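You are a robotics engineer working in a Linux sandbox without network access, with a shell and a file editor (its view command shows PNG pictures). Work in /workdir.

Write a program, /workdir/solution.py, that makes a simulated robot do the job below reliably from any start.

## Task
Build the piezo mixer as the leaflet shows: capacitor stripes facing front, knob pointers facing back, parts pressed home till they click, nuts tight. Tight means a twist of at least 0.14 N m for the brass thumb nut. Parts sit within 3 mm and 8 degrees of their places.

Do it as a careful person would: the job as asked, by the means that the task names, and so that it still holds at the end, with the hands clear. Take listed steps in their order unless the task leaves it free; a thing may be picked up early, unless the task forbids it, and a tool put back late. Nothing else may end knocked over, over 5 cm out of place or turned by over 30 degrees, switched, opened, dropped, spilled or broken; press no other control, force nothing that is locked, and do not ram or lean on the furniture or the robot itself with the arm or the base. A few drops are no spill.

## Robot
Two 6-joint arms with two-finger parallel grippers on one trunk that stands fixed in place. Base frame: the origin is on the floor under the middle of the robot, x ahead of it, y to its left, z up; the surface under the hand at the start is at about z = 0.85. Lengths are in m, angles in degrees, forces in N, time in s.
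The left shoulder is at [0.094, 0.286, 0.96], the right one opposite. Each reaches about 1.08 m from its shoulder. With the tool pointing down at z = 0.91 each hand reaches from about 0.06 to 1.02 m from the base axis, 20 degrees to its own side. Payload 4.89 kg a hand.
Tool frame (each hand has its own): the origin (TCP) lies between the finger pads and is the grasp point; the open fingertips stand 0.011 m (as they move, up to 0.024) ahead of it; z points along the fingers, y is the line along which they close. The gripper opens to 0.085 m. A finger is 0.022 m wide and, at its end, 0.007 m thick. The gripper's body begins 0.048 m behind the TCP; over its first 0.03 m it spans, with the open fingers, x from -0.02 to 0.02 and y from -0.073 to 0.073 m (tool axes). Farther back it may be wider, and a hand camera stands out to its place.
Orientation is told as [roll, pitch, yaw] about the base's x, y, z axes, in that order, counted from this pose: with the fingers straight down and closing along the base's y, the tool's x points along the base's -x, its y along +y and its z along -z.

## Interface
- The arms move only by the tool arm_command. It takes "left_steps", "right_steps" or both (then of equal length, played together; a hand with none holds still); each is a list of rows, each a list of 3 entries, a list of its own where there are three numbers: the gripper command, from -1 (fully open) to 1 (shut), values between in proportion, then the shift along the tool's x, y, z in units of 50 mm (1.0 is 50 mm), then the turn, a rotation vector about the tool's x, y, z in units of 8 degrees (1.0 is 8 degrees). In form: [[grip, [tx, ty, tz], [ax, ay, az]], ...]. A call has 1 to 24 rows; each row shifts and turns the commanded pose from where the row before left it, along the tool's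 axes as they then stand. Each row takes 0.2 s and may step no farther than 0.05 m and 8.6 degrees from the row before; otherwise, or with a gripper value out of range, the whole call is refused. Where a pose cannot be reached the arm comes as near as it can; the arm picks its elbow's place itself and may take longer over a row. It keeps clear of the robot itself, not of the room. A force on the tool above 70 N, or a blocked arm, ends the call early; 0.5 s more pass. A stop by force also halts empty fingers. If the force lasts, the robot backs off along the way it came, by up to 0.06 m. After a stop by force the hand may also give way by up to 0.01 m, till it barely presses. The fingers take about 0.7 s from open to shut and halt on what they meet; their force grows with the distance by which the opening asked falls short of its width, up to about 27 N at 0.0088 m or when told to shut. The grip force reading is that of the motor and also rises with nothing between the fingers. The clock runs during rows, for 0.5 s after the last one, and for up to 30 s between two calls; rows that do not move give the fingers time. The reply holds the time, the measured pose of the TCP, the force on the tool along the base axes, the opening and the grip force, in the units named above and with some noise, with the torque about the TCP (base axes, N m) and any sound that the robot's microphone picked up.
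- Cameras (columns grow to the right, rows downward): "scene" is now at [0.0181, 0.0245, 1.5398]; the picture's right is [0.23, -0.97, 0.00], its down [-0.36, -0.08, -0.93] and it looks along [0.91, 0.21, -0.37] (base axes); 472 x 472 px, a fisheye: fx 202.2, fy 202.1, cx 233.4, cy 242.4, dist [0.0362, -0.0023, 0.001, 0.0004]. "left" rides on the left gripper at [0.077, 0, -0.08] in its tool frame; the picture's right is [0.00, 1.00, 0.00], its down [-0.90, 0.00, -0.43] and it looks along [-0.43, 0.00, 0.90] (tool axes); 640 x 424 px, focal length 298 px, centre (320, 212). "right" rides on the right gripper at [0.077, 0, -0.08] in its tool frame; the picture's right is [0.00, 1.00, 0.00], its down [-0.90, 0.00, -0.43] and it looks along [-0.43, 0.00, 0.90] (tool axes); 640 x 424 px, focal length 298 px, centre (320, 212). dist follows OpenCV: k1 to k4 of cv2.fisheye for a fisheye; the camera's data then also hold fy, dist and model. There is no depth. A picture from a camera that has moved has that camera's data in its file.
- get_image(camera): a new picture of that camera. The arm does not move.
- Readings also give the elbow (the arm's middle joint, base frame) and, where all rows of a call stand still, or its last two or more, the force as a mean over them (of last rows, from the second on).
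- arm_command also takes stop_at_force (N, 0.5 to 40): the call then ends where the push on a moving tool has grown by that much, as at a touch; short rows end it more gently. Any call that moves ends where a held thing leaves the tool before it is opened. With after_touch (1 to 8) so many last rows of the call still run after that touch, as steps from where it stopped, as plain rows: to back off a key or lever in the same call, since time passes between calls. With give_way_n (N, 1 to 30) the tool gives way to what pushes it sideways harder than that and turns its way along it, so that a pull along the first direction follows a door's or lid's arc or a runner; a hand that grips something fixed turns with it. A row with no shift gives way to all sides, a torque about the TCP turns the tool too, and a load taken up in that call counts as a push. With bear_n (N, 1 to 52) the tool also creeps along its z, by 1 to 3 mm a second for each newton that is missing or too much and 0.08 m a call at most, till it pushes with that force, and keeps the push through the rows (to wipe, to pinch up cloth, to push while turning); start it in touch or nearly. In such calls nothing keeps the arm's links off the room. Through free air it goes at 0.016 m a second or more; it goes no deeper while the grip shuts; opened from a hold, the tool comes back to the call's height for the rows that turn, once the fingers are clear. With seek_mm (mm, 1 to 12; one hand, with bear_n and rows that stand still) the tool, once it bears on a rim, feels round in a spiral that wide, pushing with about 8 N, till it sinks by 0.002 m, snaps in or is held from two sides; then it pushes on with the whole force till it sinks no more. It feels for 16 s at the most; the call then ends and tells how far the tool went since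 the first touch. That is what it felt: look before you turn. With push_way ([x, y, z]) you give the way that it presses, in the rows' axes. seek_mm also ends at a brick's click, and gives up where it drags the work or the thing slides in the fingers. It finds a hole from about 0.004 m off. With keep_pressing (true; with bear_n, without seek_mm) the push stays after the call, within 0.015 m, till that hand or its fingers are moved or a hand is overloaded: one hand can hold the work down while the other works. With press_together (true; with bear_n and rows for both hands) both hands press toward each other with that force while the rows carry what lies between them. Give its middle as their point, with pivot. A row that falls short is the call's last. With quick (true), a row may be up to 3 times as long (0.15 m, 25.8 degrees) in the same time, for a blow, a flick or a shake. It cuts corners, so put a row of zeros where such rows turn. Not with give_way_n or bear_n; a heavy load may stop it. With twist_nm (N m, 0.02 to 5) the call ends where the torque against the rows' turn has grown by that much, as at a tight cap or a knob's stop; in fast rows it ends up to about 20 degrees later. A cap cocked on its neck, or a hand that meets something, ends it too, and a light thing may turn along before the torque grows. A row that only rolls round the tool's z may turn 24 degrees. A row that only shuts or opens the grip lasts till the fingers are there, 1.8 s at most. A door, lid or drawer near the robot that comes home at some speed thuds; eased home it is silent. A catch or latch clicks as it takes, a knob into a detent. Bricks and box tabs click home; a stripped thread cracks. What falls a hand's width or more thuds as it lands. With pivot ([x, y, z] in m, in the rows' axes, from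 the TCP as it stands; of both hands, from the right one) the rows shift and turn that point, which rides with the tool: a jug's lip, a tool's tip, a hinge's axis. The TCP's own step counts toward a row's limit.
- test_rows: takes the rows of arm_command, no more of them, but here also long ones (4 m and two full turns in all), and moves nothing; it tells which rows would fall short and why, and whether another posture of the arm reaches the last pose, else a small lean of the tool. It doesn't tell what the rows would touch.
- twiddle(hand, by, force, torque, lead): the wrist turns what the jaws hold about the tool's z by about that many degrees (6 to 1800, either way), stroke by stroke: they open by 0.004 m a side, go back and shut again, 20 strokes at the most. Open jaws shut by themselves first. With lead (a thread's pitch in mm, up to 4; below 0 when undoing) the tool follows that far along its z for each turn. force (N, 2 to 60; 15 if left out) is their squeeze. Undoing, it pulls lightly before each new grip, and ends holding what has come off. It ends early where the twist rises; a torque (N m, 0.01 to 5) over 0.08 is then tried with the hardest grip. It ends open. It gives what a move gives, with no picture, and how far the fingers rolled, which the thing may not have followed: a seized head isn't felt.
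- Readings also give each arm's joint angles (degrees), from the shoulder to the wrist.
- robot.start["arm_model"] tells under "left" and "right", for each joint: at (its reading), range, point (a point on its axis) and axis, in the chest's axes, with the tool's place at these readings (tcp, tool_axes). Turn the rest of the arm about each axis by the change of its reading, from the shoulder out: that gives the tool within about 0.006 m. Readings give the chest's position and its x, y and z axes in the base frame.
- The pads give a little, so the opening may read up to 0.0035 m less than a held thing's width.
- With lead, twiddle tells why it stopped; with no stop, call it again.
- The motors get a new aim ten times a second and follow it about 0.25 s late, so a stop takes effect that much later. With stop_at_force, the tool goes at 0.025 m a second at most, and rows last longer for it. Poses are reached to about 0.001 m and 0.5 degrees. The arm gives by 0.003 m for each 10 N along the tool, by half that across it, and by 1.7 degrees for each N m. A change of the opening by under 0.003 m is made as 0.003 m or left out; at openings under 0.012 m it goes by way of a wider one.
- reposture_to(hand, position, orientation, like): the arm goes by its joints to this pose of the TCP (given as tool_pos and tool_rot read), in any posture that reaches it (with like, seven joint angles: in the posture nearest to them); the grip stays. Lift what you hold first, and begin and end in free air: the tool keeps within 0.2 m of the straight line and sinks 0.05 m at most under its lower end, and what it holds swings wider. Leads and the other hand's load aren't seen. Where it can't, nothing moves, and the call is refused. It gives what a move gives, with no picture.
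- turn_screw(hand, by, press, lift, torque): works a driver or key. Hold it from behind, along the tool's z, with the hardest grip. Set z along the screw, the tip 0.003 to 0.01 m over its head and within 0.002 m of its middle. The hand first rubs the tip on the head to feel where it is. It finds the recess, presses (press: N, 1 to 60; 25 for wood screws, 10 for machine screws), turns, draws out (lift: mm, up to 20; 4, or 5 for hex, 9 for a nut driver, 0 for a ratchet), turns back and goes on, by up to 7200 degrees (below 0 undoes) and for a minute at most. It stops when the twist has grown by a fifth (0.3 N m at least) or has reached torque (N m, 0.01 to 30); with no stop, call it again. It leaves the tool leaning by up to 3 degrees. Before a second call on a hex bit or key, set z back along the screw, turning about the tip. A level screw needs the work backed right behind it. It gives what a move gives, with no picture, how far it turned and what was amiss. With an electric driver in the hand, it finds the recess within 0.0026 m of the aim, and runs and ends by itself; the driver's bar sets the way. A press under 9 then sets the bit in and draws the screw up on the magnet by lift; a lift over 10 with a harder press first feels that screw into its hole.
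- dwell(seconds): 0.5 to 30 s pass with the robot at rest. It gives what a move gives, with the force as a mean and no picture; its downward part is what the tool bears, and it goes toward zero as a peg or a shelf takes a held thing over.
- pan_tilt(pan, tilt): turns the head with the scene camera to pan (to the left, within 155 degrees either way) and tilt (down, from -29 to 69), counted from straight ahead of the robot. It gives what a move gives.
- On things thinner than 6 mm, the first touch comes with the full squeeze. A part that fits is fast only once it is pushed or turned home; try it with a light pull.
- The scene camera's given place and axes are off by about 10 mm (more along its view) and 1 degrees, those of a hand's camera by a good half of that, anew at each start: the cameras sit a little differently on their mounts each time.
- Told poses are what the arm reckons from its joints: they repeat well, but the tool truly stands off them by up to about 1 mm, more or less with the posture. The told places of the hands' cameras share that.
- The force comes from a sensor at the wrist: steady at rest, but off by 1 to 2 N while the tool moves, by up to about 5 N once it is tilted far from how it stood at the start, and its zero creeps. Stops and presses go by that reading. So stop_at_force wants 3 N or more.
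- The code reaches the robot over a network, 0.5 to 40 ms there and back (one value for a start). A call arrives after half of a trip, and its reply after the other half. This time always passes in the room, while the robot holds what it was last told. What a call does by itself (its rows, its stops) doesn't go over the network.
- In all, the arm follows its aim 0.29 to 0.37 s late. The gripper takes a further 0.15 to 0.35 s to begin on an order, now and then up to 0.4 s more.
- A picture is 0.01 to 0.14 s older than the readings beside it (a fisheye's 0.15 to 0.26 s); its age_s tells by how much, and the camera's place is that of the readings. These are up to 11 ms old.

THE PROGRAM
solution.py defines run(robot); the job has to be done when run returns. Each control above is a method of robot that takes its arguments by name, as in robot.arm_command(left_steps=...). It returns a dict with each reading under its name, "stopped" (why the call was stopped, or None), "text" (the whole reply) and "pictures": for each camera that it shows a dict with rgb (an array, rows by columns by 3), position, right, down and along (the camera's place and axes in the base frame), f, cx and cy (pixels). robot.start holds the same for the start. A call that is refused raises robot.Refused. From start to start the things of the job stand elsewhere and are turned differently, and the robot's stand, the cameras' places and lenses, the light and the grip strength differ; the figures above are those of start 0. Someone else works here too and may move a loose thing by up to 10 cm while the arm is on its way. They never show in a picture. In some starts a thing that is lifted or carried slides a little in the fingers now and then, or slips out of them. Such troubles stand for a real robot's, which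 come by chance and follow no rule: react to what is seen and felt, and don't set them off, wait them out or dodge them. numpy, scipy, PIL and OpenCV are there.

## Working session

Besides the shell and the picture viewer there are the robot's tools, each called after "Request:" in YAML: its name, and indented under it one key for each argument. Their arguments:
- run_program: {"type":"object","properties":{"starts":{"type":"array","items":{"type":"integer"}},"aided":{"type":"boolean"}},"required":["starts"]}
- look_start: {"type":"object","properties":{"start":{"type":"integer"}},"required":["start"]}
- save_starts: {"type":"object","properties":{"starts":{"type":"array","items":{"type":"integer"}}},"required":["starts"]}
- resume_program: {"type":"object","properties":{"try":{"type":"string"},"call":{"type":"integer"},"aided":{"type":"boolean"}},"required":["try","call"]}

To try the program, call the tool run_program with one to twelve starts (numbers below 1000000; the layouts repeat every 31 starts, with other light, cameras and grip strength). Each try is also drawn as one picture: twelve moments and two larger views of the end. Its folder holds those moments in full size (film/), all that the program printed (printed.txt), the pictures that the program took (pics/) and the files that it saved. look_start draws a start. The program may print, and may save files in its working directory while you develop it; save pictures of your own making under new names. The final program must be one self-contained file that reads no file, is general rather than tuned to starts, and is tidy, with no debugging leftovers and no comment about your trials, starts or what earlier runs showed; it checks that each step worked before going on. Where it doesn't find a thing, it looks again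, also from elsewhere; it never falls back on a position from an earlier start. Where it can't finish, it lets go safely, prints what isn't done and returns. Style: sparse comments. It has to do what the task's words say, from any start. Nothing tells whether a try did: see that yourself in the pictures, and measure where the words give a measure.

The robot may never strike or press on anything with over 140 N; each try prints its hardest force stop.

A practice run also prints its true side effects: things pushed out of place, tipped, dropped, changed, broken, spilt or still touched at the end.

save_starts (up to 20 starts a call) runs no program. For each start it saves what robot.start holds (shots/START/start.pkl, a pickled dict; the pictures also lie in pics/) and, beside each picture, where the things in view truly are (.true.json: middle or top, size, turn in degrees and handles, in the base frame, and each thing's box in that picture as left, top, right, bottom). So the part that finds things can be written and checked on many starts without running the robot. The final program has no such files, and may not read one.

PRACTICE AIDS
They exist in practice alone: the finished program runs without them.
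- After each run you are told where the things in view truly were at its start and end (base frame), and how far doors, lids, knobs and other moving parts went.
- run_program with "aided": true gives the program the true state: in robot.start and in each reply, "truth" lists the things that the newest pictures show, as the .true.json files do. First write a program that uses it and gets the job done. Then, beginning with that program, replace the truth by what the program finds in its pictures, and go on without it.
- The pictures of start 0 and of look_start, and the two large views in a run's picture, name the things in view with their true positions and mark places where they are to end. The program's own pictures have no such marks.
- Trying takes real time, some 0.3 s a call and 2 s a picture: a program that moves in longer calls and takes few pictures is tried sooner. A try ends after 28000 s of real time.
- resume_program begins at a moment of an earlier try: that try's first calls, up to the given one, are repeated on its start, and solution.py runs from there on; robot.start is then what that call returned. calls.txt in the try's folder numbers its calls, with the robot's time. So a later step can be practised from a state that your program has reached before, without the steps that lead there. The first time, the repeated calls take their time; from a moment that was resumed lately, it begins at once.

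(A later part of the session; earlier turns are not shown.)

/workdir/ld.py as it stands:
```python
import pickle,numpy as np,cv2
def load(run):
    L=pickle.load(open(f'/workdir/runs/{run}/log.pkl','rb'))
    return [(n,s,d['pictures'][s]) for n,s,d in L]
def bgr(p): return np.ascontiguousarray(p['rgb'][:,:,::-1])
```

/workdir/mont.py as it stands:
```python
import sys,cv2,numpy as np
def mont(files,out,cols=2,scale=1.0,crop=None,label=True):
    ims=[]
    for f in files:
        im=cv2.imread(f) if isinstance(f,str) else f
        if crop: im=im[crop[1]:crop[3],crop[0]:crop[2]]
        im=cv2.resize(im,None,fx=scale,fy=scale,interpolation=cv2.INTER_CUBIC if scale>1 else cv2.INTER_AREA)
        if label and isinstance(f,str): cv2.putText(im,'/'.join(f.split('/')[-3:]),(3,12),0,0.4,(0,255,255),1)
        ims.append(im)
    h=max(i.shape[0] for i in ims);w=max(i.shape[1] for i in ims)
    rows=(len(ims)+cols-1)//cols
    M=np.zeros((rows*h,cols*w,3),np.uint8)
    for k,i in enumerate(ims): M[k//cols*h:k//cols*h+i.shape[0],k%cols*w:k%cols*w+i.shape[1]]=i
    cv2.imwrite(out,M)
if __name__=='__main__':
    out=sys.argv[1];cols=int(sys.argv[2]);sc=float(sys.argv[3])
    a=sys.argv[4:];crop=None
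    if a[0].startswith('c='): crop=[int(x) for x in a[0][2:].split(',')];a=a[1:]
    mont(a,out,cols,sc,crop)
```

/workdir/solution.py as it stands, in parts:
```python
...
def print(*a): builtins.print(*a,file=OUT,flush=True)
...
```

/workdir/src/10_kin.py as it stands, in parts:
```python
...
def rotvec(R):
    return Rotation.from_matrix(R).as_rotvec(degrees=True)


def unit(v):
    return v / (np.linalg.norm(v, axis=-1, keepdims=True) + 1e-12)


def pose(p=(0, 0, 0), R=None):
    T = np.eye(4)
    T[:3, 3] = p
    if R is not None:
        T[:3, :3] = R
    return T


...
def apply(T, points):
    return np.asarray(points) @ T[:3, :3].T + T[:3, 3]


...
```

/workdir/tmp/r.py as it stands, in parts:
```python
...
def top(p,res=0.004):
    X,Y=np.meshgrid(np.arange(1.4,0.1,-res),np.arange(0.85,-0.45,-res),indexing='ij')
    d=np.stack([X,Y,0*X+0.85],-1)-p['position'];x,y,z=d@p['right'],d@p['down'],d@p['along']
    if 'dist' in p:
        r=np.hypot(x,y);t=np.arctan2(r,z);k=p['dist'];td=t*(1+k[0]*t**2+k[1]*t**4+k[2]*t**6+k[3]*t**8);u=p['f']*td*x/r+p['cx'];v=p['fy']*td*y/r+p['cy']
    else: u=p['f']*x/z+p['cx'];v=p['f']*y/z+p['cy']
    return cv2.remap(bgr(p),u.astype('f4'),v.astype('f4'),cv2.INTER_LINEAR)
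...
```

View /workdir/tmp/a.png

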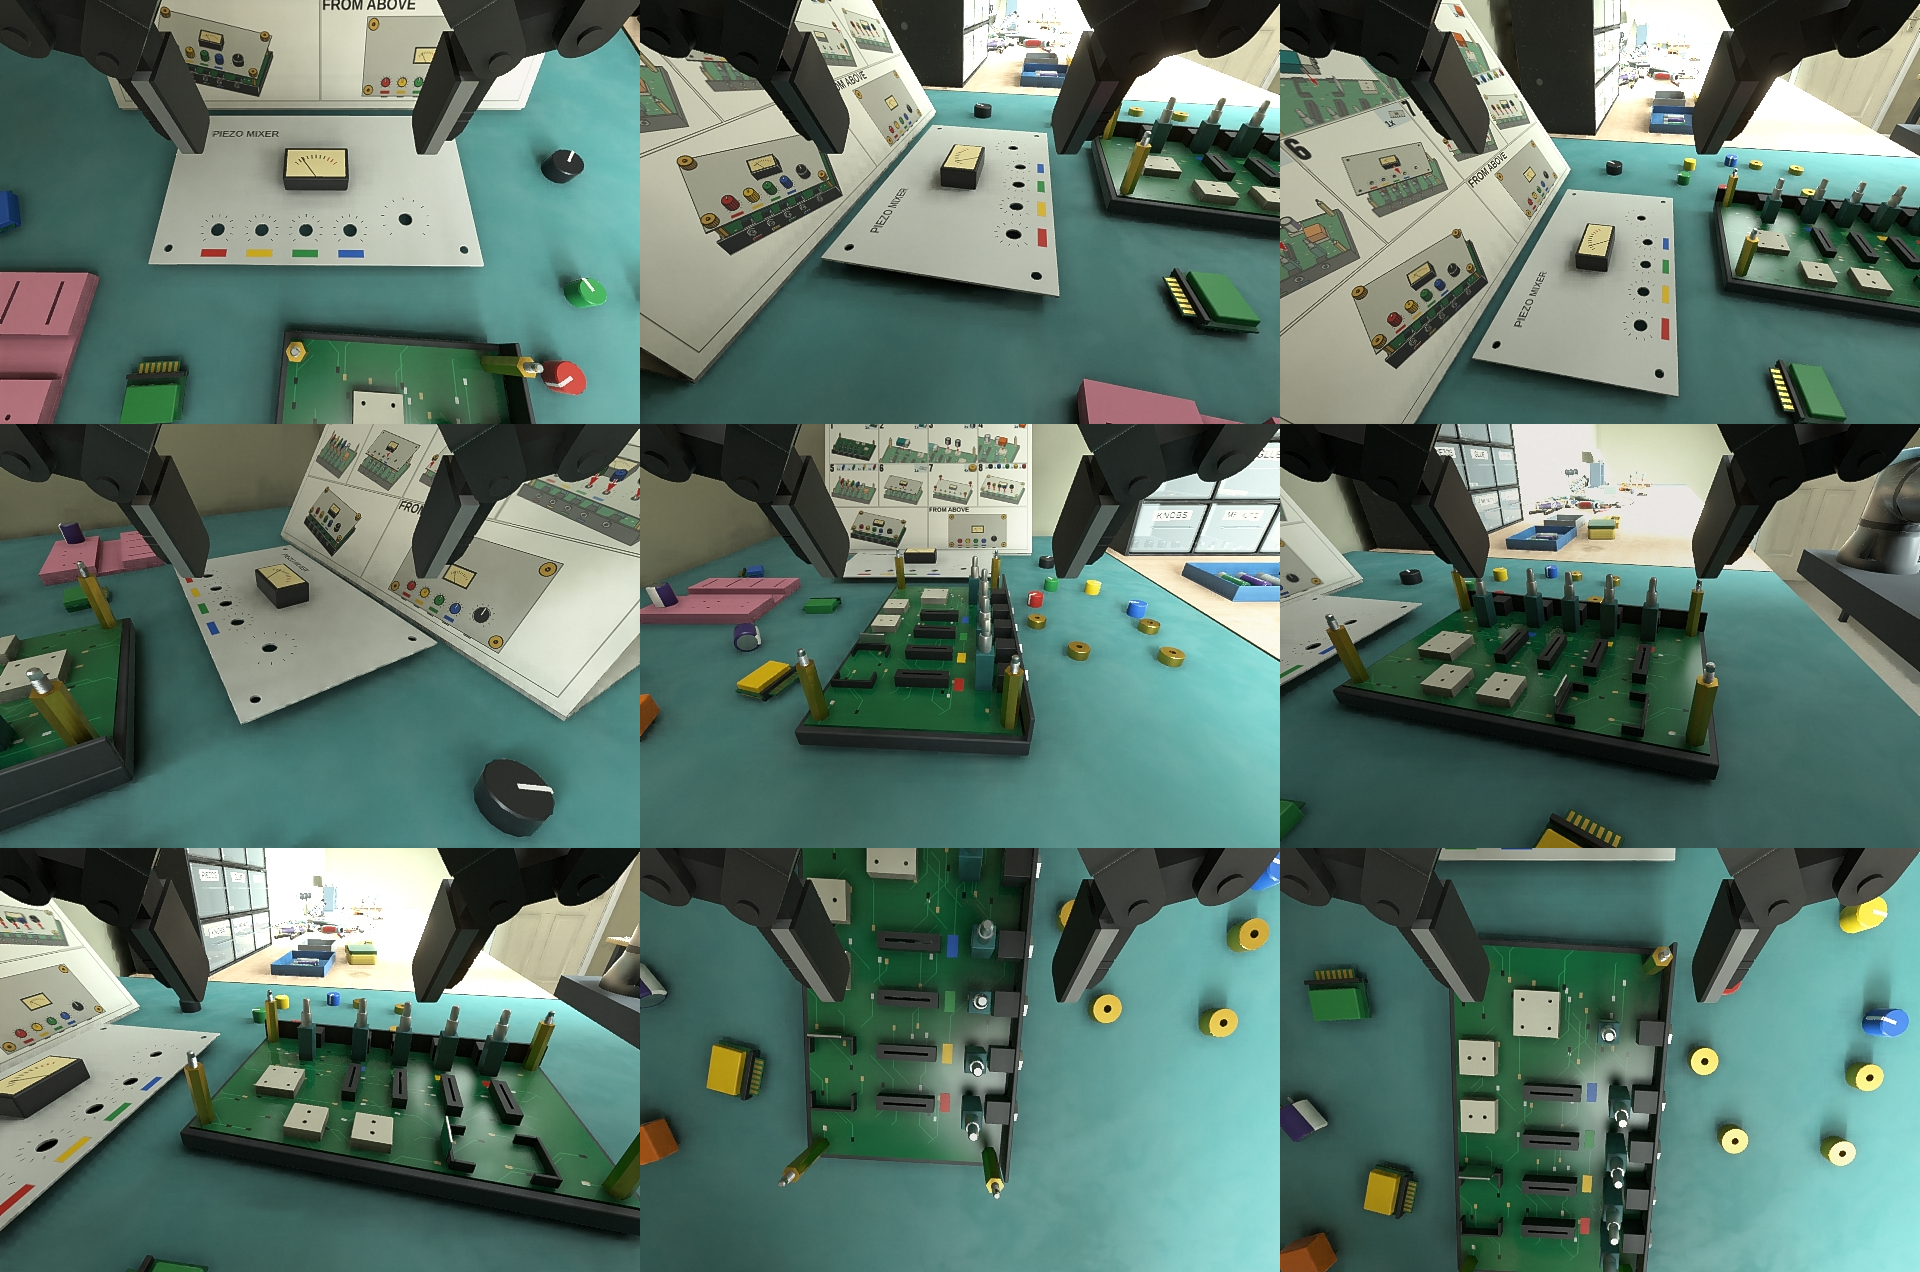

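View /workdir/tmp/b.png

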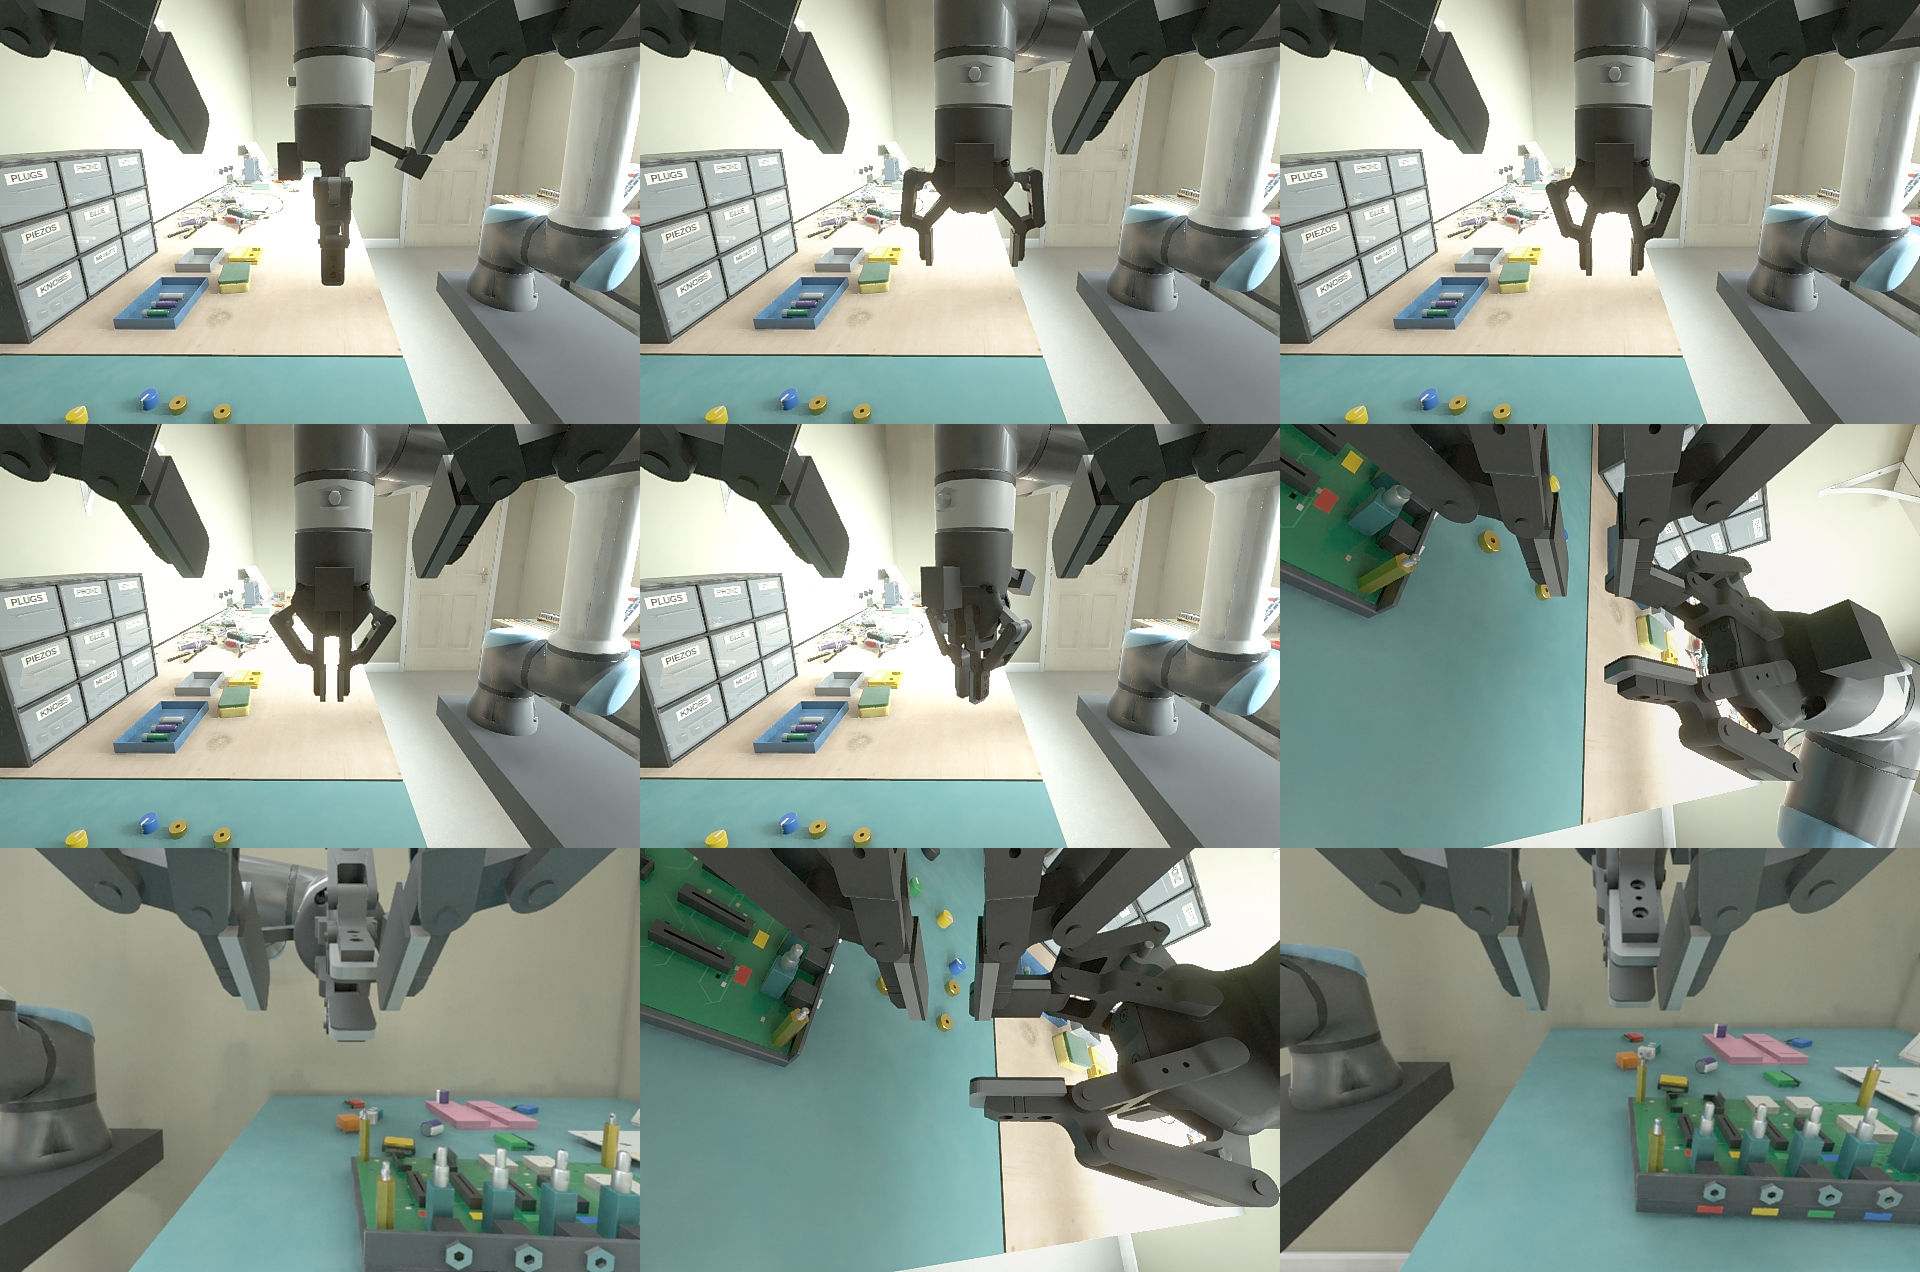

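```bash
cd /workdir
cat > src/20_shape.py <<'E'


class Solid:
    """A convex prism in mm: an outline in x, y between two heights."""

    def __init__(self, outline, low, high, paint, smooth=False, at=None, seen=True):
        self.outline, self.low, self.high = np.array(outline, float) * MM, low * MM, high * MM
        self.paint, self.smooth, self.seen = paint, smooth, seen
        self.at = np.eye(4) if at is None else at
        self.flat = high - low < 0.3

    def sides(self):
        a, b = self.outline, np.roll(self.outline, -1, 0)
        return a, b, unit(np.c_[b[:, 1] - a[:, 1], a[:, 0] - b[:, 0], 0 * a[:, 0]])

    def planes(self):
        a, _, n = self.sides()
        every = 3 if len(a) > 12 else 1
        normals = np.r_[n[::every], [EZ, -EZ]]
        offsets = np.r_[dot(n[:, :2], a)[::every] * (0.97 if every > 1 else 1), self.high, -self.low]
        if every > 1:
            offsets[:-2] += 0.03 * normals[:-2, :2] @ a.mean(0)
        normals = normals @ self.at[:3, :3].T
        planes = np.c_[normals, offsets + normals @ self.at[:3, 3]]
        return planes[np.arange(14) % len(planes)]

    def edges(self, step):
        """Rows of point, direction, both faces' normals, and whether it shows only as an outline."""
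        a, b, n = self.sides()
        rows = []

        def line(p, q, n1, n2, only_outline=False):
            count = max(1, round(np.linalg.norm(q - p) / step))
            for t in (np.arange(count) + 0.5) / count:
                rows.append(np.r_[p + t * (q - p), unit(q - p), n1, n2, only_outline])

        for i in range(len(a)):
            line(np.r_[a[i], self.high], np.r_[b[i], self.high], EZ, EZ if self.flat else n[i])
            if not self.flat:
                line(np.r_[b[i], self.low], np.r_[a[i], self.low], -EZ, n[i])
                line(np.r_[a[i], self.low], np.r_[a[i], self.high], n[i - 1], n[i], self.smooth)
        rows = np.array(rows)
        rows[:, :12] = (rows[:, :12].reshape(-1, 3) @ self.at[:3, :3].T).reshape(-1, 12)
        rows[:, :3] += self.at[:3, 3]
        return rows

    def skin(self, step):
        """Rows of point, normal and area that cover the surface."""
        a, b, n = self.sides()

        def spread(length):
            count = max(1, round(length / step))
            return (np.arange(count) + 0.5) / count

        rows = []
        if not self.flat:
            every = max(1, min(3, round(step / np.linalg.norm(b[0] - a[0])))) if len(a) > 12 else 1
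            for i in range(0, len(a), every):
                along, up = spread(np.linalg.norm(b[i] - a[i])), spread(self.high - self.low)
                area = every * np.linalg.norm(b[i] - a[i]) * (self.high - self.low) / len(along) / len(up)
                rows += [np.r_[a[i] + s * (b[i] - a[i]), self.low + t * (self.high - self.low), n[i], area]
                         for s in along for t in up]
        corner, size = a.min(0), np.ptp(a, axis=0)
        grid = np.array([corner + size * (s, t) for s in spread(size[0]) for t in spread(size[1])])
        area = size.prod() / len(grid)
        for p in grid[(grid @ n[:, :2].T <= dot(n[:, :2], a)).all(1)]:
            rows.append(np.r_[p, self.high, EZ, area])
            if not self.flat:
                rows.append(np.r_[p, self.low, -EZ, area])
        rows = np.array(rows)
        rows[:, :3], rows[:, 3:6] = apply(self.at, rows[:, :3]), rows[:, 3:6] @ self.at[:3, :3].T
        return rows


def box(x, y, width, depth, low, high, paint, **more):
    corners = np.array([(-1, -1), (1, -1), (1, 1), (-1, 1)]) * (width / 2, depth / 2)
    return Solid(corners + (x, y), low, high, paint, **more)


def drum(x, y, across, low, high, paint, corners=None, **more):
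    count = corners or (36 if across > 8 else 12)
    turn = (np.arange(count) + 0.5) * 2 * np.pi / count
    outline = np.c_[np.cos(turn), np.sin(turn)] * across / 2 + (x, y)
    return Solid(outline, low, high, paint, smooth=corners is None, **more)


def spot(x, y, across, height, paint):
    return drum(x, y, across, height, height + 0.05, paint)


def patch(x, y, width, depth, height, paint, **more):
    return box(x, y, width, depth, height, height + 0.05, paint, **more)


class Shape:
    """A rigid thing made of solids, with samples of its edges and of its surface."""

    def __init__(self, solids, edge_step=1.5, skin_step=3.0):
        self.solids = solids
        self.planes = np.array([s.planes() for s in solids if not s.flat], np.float32)
        edges = [s.edges(edge_step * MM) for s in solids if s.seen]
        self.edges = np.concatenate(edges or [np.zeros((0, 13))])
        self.edge_of = np.repeat([i for i, s in enumerate(solids) if s.seen], [len(e) for e in edges]).astype(int)
        outside = self.depth(self.edges[:, :3]) > -0.2 * MM
        self.edges, self.edge_of = self.edges[outside], self.edge_of[outside]
        skins = [s.skin(skin_step * MM) for s in solids]
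        skin_of = np.repeat(np.arange(len(solids)), [len(s) for s in skins])
        self.skin = np.concatenate(skins)
        above = self.skin[:, :3] + 0.02 * MM * self.skin[:, 3:6]
        outside = self.depth(above, np.array([s.planes() for s in solids], np.float32)) > 0
        self.skin, self.skin_of = self.skin[outside], skin_of[outside]
        self.points = self.skin[:, :3]

    def depth(self, points, planes=None):
        """Signed distance (never too large) from points to the shape."""
        planes = self.planes if planes is None else planes
        points = np.asarray(points, np.float32)
        nearest = np.full(points.shape[:-1], 1.0, np.float32)
        for p in planes:
            nearest = np.minimum(nearest, (points @ p[:, :3].T - p[:, 3]).max(-1))
        return nearest

    def hides(self, points, eye):
        """Whether the shape lies between each point and the eye."""
        rays = (eye - points).astype(np.float32)
        start = points.astype(np.float32) + unit(rays) * 0.4 * MM
        hidden = np.zeros(len(points), bool)
        for p in self.planes:
            speed = rays @ p[:, :3].T + 1e-12
            t = (p[:, 3] - 0.05 * MM - start @ p[:, :3].T) / speed
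            enter = np.where(speed < 0, t, 0).max(1)
            hidden |= enter < np.where(speed > 0, t, 1).min(1)
        return hidden
E
cat > src/25_parts.py <<'E'


# Shapes in mm. The chassis' x runs to the mixer's right, its y to the back; z starts at the table.
COLOURS = ("red", "yellow", "green", "blue")
CHANNEL_X = dict(zip(COLOURS, (-78, -42, -6, 30)))
SLOT_Y, SLOT_TOP = -1, 25
BOARD, SOCKET_TOP, POST_TOP, STUD_TOP, SHAFT_TOP = 16, 23, 62, 74, 74
CAP_SOCKETS = ((12, 52), (54, 52))
MODULE_SOCKET = (88, 12)
BATTERY_BAY = (-59, 52)
POSTS = ((-116, -61), (116, -61), (116, 61), (-116, 61))
SHAFTS = {**{c: (x, -47) for c, x in CHANNEL_X.items()}, "black": (76, -36)}


def chassis_solids():
    solids = [box(0, 0, 260, 150, 0, 14, "black"), box(0, 0, 252, 142, 14, BOARD, "board"),
              box(0, -73.5, 260, 3, 14, 36, "black")]
    for colour, x in CHANNEL_X.items():
        solids += [box(x, SLOT_Y, 10, 40, BOARD, SLOT_TOP, "black"), patch(x, -27, 14, 7, BOARD, colour),
                   patch(x, SLOT_Y, 2.6, 31, SLOT_TOP, "black")]
    for x, y in CAP_SOCKETS:
        solids += [box(x, y, 24, 24, BOARD, SOCKET_TOP, "white")]
        solids += [spot(x, y + dy, 3, SOCKET_TOP, "black") for dy in (-5, 5)]
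    x, y = MODULE_SOCKET
    solids += [box(x, y, 30, 30, BOARD, SOCKET_TOP, "white")]
    solids += [spot(x + dx, y + dy, 3, SOCKET_TOP, "black") for dx in (-9, 9) for dy in (-9, 9)]
    x, y = BATTERY_BAY
    for end in (-1, 1):
        solids += [box(x + 25.5 * end, y, 2, 31, BOARD, 24, "black")]
        solids += [box(x + 20 * end, y + dy, 10, 2, BOARD, 24, "black") for dy in (-14.5, 14.5)]
    solids += [box(x + 28, y, 1.5, 20, BOARD, 32, "steel")]
    for x, y in POSTS:
        solids += [drum(x, y, 11, BOARD, POST_TOP, "brass", 6), drum(x, y, 5, POST_TOP, STUD_TOP, "steel")]
    for x, y in SHAFTS.values():
        solids += [box(x, y, 13, 13, BOARD, 50, "teal"), drum(x, y, 8, 50, 60, "steel"),
                   drum(x, y, 6, 60, SHAFT_TOP, "steel"), box(x, -65, 15, 14, BOARD, 32, "black")]
    return solids


def finger_reach(opening):
    """How far the fingertips stand ahead of the TCP."""
    return (math.sqrt(57.5**2 - (opening / MM / 2 - 5.5) ** 2) - 33) * MM
E
cat > src/30_fit.py <<'E'


LENS = pose((0.077, 0, -0.08), np.array([[0, -0.9031, -0.4295], [1, 0, 0], [0, -0.4295, 0.9031]]))


def twist_pose(twist):
    return pose(twist[:3], cv2.Rodrigues(np.array(twist[3:], float))[0])


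def pose_twist(T):
    return np.r_[T[:3, 3], np.radians(rotvec(T[:3, :3]))]


def adjoint(T):
    R = T[:3, :3]
    return np.block([[R, np.cross(T[:3, 3], R.T).T], [np.zeros((3, 3)), R]])


def spread(mm, degrees):
    """The information matrix of a pose that is known to so many mm and degrees."""
    return np.diag(1 / np.r_[np.ones(3) * mm * MM, np.radians(np.ones(3) * degrees)] ** 2)


class View:
    """A picture of a hand camera."""

    def __init__(self, picture, mount):
        axes = np.stack([picture["right"], picture["down"], picture["along"]], 1)
        self.told = pose(picture["position"], Rotation.from_matrix(axes).as_matrix())
        self.mount = mount
        self.f, self.centre = picture["f"], np.array([picture["cx"], picture["cy"]]) - 0.5
        self.rgb = np.asarray(picture["rgb"], np.float32)
        self.size = np.array(self.rgb.shape[1::-1])
        self.screens = []

    @property
    def camera(self):
        return self.told @ self.mount

    def pixels(self, local):
        return local[..., :2] / np.maximum(local[..., 2:], 0.01) * self.f + self.centre

    def project(self, points):
        return self.pixels(apply(inv(self.camera), points))

    def inside(self, px, margin=2):
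        return ((px > margin) & (px < self.size - 1 - margin)).all(-1)

    def edge_samples(self, shape, T, screens=()):
        """Indices of the shape's edge samples that this view shows."""
        to_camera = inv(self.camera) @ T
        eye = inv(to_camera)[:3, 3]
        rows = shape.edges
        ray = unit(eye - rows[:, :3])
        first, second = dot(ray, rows[:, 6:9]), dot(ray, rows[:, 9:12])
        shown = np.where(rows[:, 12] > 0, first * second < 0, np.maximum(first, second) > 0.12)
        local = apply(to_camera, rows[:, :3])
        index = np.flatnonzero(shown & self.inside(self.pixels(local), 4) & (local[:, 2] > 0.03))
        for other, at in [(shape, T), *self.screens, *screens]:
            into = inv(at) @ T
            index = index[~other.hides(apply(into, rows[index, :3]), apply(into, eye))]
        return index

    def match(self, shape, T, index, reach):
        """For edge samples: the offset to the picture's edge, its weight, and its change with a camera-frame twist."""
        to_camera = inv(self.camera) @ T
        rows = shape.edges[index]
        local = apply(to_camera, rows[:, :3])
        px = self.pixels(local)
        along = unit(self.pixels(local + 1e-4 * rows[:, 3:6] @ to_camera[:3, :3].T) - px)
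        normal = along[:, ::-1] * (1, -1)
        steps = np.arange(-2 * math.ceil(2 * reach + 1.5), 2 * math.ceil(2 * reach + 1.5) + 1) / 2
        line = px[:, None] + steps[:, None] * normal[:, None]
        profile = sum(cv2.remap(self.rgb, (line + s * along[:, None]).astype(np.float32), None, cv2.INTER_LINEAR)
                      for s in (-1, 0, 1)) / 3
        change = profile[:, 4:] + profile[:, 3:-1] - profile[:, 1:-3] - profile[:, :-4]
        strength, steps = np.linalg.norm(change, axis=2) / 2, steps[3:-3]
        before, peak, after = strength[:, :-2], strength[:, 1:-1], strength[:, 2:]
        merit = ((peak >= before) & (peak > after)) * peak / (peak + 25) * np.exp(-0.5 * (steps / reach) ** 2)
        best = merit.argmax(1)
        before, peak, after = (v[np.arange(len(best)), best] for v in (before, peak, after))
        offset = steps[best] + 0.25 * np.clip((before - after) / (before - 2 * peak + after - 1e-6), -1, 1)
        weight = (merit.max(1) > 0) * peak**2 / (peak**2 + 14**2)
        slope = np.c_[normal, -dot(normal, local[:, :2]) / local[:, 2]] * self.f / local[:, 2:]
        return offset, weight, np.c_[slope, np.cross(local, slope)]

    def equations(self, shape, T, index, reach):
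        """Normal equations for a camera-frame twist of the shape, and the share of its edges that are found."""
        if len(index) < 8:
            return np.zeros((6, 6)), np.zeros(6), 0.0
        offset, weight, jacobian = self.match(shape, T, index, reach)
        found = float(np.mean(weight * np.exp(-0.5 * (offset / 0.8) ** 2)))
        weight = weight / (1 + (offset / (0.6 * reach)) ** 2) ** 2
        return jacobian.T * weight @ jacobian, jacobian.T @ (weight * offset), found


def fit_edges(views, shape, T, prior, reaches=(3, 2, 1.2, 0.8), screens=(), anchor=None):
    """Refines a pose; prior tells how well the anchor (T itself if none) is known, in the shape's axes."""
    anchor = T if anchor is None else anchor
    for reach in reaches:
        samples = [view.edge_samples(shape, T, screens) for view in views]
        for _ in range(3):
            H, g, found = prior.copy(), -prior @ pose_twist(inv(anchor) @ T), 0.0
            for view, index in zip(views, samples):
                h, b, share = view.equations(shape, T, index, reach)
                A = adjoint(inv(view.camera) @ T)
                H, g, found = H + A.T @ h @ A, g + A.T @ b, found + share * len(index)
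            T = T @ twist_pose(np.linalg.solve(H, g))
    return T, found / max(1, sum(map(len, samples)))
E
cat > dev.py <<'E'
import glob,sys,pickle,time
for _f in sorted(glob.glob('/workdir/src/*.py')): exec(compile(open(_f).read(),_f,'exec'))
from ld import load,bgr
from mont import mont
np.set_printoptions(precision=2,suppress=True,linewidth=160)
def draw(view,items,scale=3,crop=True,margin=15,gain=None):
    im=view.rgb[:,:,::-1]
    im=np.clip(im*(gain or 1),0,255).astype('u1')
    im=cv2.resize(im,None,fx=scale,fy=scale,interpolation=cv2.INTER_CUBIC);A=[]
    for shape,T in items:
        idx=view.edge_samples(shape,T);px=view.project(apply(T,shape.edges[idx,:3]));A.append(px)
        for u,v in (px+.5)*scale-.5: cv2.circle(im,(int(round(u)),int(round(v))),0 if scale<3 else 1,(255,0,255),-1)
    A=np.concatenate(A)
    if crop and len(A):
        a=np.maximum((A.min(0)-margin)*scale,0).astype(int);b=((A.max(0)+margin)*scale).astype(int);im=im[a[1]:b[1],a[0]:b[0]]
    return im
def fitdims(views,Ts,solids,which,reach=1.5,step=1.0):
    """per solid: refit bounding extents; prints new (cx,cy,w,d,low,high)"""
    for it,r in enumerate((reach*2,reach,reach,reach*.6)):
        sh=Shape(solids,step,20);N={i:[np.eye(6)*1e7,np.zeros(6),0] for i in which}
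        for v,T in zip(views,Ts):
            idx=v.edge_samples(sh,T)
            if len(idx)<5: continue
            off,w,J=v.match(sh,T,idx,r);w=w/(1+(off/(.6*r))**2)**2
            for i in which:
                m=sh.edge_of[idx]==i;s=solids[i]
                Jl=J[m,:3]@(inv(v.camera)@T@s.at)[:3,:3];P=apply(inv(s.at),sh.edges[idx[m],:3])
                lo=np.r_[s.outline.min(0),s.low];hi=np.r_[s.outline.max(0),s.high];t=(P-lo)/(hi-lo)
                if s.flat: t[:,2]=1
                K=np.c_[Jl*(1-t),Jl*t];N[i][0]+=K.T*w[m]@K;N[i][1]+=K.T@(w[m]*off[m]);N[i][2]+=w[m].sum()
        for i in which:
            s=solids[i];d=np.linalg.solve(N[i][0],N[i][1]);lo=np.r_[s.outline.min(0),s.low];hi=np.r_[s.outline.max(0),s.high]
            l2,h2=lo+d[:3],hi+d[3:]
            if s.flat: l2[2]=h2[2]-.05*MM
            s.outline=l2[:2]+(s.outline-lo[:2])/(hi-lo)[:2]*(h2-l2)[:2];s.low,s.high=l2[2],h2[2]
    for i in which:
        s=solids[i];lo,hi=s.outline.min(0)/MM,s.outline.max(0)/MM
        print(i,s.paint,'c',((lo+hi)/2).round(1),'s',(hi-lo).round(1),'z',round(s.low/MM,1),round(s.high/MM,1),'n',int(N[i][2]))
E
cat > tmp/g.py <<'E'
exec(open('/workdir/dev.py').read())
L=load('004_start0');L2=load('005_start0');M=twist_pose(np.load('tmp/he0.npy'))
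V=[View(p,M) for n,s,p in L[5:30]+L2[6:12]]
for v in V: v.screens=[(Shape([box(0,s*62,44,44,-80,13,'black') for s in (-1,1)],50,50),v.told@inv(LENS))]
S=chassis_solids();sh=Shape(S,1.5,20);T0=pose((0.643,0.18,0.85),rot(EZ,-3))
T0,q=fit_edges(V[:16],sh,T0,spread(5,3));print(T0[:3,3]/MM,rotvec(T0[:3,:3]),q)
Ts=[fit_edges([v],sh,T0,spread(.5,.1),(2,1.2))[0] for v in V]
fitdims(V,Ts,S,range(len(S)))
sh=Shape(S,1.5,20)
mont([draw(V[i],[(sh,Ts[i])],3,gain=1.5) for i in (27,30)],'tmp/a.png',1)
E
time python3 tmp/g.py
```

```text
[642.82 180.71 850.51] [ 0.26 -0.42 -2.82] 0.49750148692535595
0 black c [1.  0.4] s [259.3 149. ] z 0.5 13.5 n 5803
1 board c [-0.1 -0.4] s [253.1 141.8] z 14.1 15.8 n 6253
2 black c [  1.2 -73.4] s [259.6   2.5] z 14.0 35.2 n 3112
3 black c [-78.1   0.1] s [10.1 40.3] z 16.6 25.4 n 1929
4 red c [-78.3 -27.4] s [14.5  7.4] z 17.0 17.0 n 445
5 black c [-78.1   0.2] s [ 1.8 30.1] z 25.4 25.5 n 1046
6 black c [-42.    0.1] s [10.2 40.4] z 16.5 25.2 n 2141
7 yellow c [-42.2 -27.3] s [14.4  7.2] z 16.8 16.8 n 525
8 black c [-42.    0.1] s [ 1.8 30. ] z 25.3 25.3 n 1205
9 black c [-6. -0.] s [10.1 40.4] z 16.3 25.1 n 1982
10 green c [ -6.2 -27.4] s [14.1  7.1] z 16.5 16.6 n 400
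11 black c [-5.9  0.1] s [ 1.9 30.1] z 25.1 25.1 n 1034
12 black c [30. -0.] s [10.1 40.5] z 16.0 24.9 n 1992
13 blue c [ 29.8 -27.5] s [14.3  7.1] z 16.3 16.4 n 418
14 black c [30.  0.] s [ 1.9 30.1] z 25.0 25.0 n 947
15 white c [10.5 52.2] s [23.4 24.1] z 16.3 23.5 n 2090
16 black c [11.5 47. ] s [1.8 2.5] z 22.9 23.0 n 0
17 black c [11.4 57. ] s [1.7 2.5] z 23.0 23.0 n 0
18 white c [52.3 52.1] s [23.6 24.1] z 15.9 23.3 n 2032
19 black c [53.4 46.9] s [1.3 2.4] z 22.8 22.8 n 0
20 black c [53.5 57. ] s [0.7 2.3] z 22.8 22.9 n 0
21 white c [86.9 12. ] s [28.5 30.2] z 15.9 23.2 n 994
22 black c [78.6  2.8] s [3.3 2.9] z 22.7 22.8 n 0
23 black c [78.6 21.1] s [3.1 3. ] z 22.5 22.6 n 0
24 black c [96.8  3.1] s [4.5 3.4] z 23.5 23.6 n 50
25 black c [96.7 21. ] s [4.3 3.6] z 23.8 23.8 n 52
26 black c [-84.9  52.2] s [ 0.9 31.5] z 15.9 23.2 n 641
27 black c [-79.3  37.7] s [10.3  1.8] z 16.6 23.1 n 578
28 black c [-79.2  67. ] s [10.4  1.8] z 16.3 23.1 n 462
29 black c [-33.6  52.2] s [ 1.8 30.9] z 16.0 23.3 n 678
30 black c [-39.5  37.6] s [12.3  1.9] z 16.5 22.9 n 604
31 black c [-39.4  67.1] s [12.2  1.8] z 16.2 22.7 n 597
32 steel c [-31.6  52.1] s [ 0.  21.6] z 16.2 32.0 n 1160
33 brass c [-115.5  -61.6] s [ 9.8 11.1] z 17.4 60.3 n 1446
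34 steel c [-115.6  -61.3] s [4.6 4.5] z 60.9 73.2 n 124
35 brass c [115.9 -61.3] s [ 8.7 12.1] z 16.9 61.8 n 345
36 steel c [115.8 -61.4] s [5.2 4.3] z 61.9 73.7 n 50
37 brass c [116.7  61.7] s [10.3 10.9] z 16.6 61.4 n 818
38 steel c [116.3  61.4] s [5.7 3.8] z 61.9 73.9 n 119
39 brass c [-115.5   61.7] s [ 9.8 10.6] z 15.8 61.9 n 1208
40 steel c [-115.9   61.2] s [4.3 4.4] z 62.0 73.5 n 170
41 teal c [-78.2 -46. ] s [12.7 12.7] z 17.0 49.4 n 1191
42 steel c [-78.1 -46.6] s [8.2 7.5] z 49.3 60.5 n 299
43 steel c [-78.  -46.7] s [5.2 5.7] z 60.2 73.4 n 193
44 black c [-78.3 -64.2] s [15.8 16. ] z 16.9 32.6 n 564
45 teal c [-42.1 -46.4] s [12.8 12.9] z 16.6 49.6 n 1095
46 steel c [-42.  -46.7] s [7.8 7.1] z 49.4 60.2 n 200
47 steel c [-41.9 -46.8] s [5.4 5.7] z 60.2 73.5 n 226
48 black c [-42.2 -64.3] s [16.  16.1] z 16.8 32.4 n 578
49 teal c [ -6.  -46.3] s [12.8 12.8] z 16.4 49.0 n 1012
50 steel c [ -5.9 -46.7] s [8.2 7.2] z 49.1 60.5 n 238
51 steel c [ -5.9 -46.8] s [4.9 5.9] z 60.2 73.0 n 181
52 black c [ -6.2 -64.1] s [15.9 15.8] z 16.7 32.1 n 571
53 teal c [ 30.  -46.2] s [12.6 12.7] z 16.3 49.2 n 948
54 steel c [ 30.3 -46.7] s [8.4 7.4] z 49.1 60.0 n 224
55 steel c [ 30.4 -46.7] s [5.7 5.7] z 60.3 73.5 n 215
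56 black c [ 29.9 -64.4] s [15.9 15.8] z 16.4 31.8 n 532
57 teal c [ 75.8 -36. ] s [12.5 12.7] z 16.0 49.1 n 786
58 steel c [ 75.8 -36.1] s [8.2 8.2] z 48.9 60.4 n 145
59 steel c [ 75.8 -36. ] s [5.3 5.9] z 60.0 73.2 n 137
60 black c [ 75.8 -64.5] s [15.7 15.8] z 16.2 31.7 n 458
real	0m14.964s
user	0m15.239s
sys	0m0.524s
```

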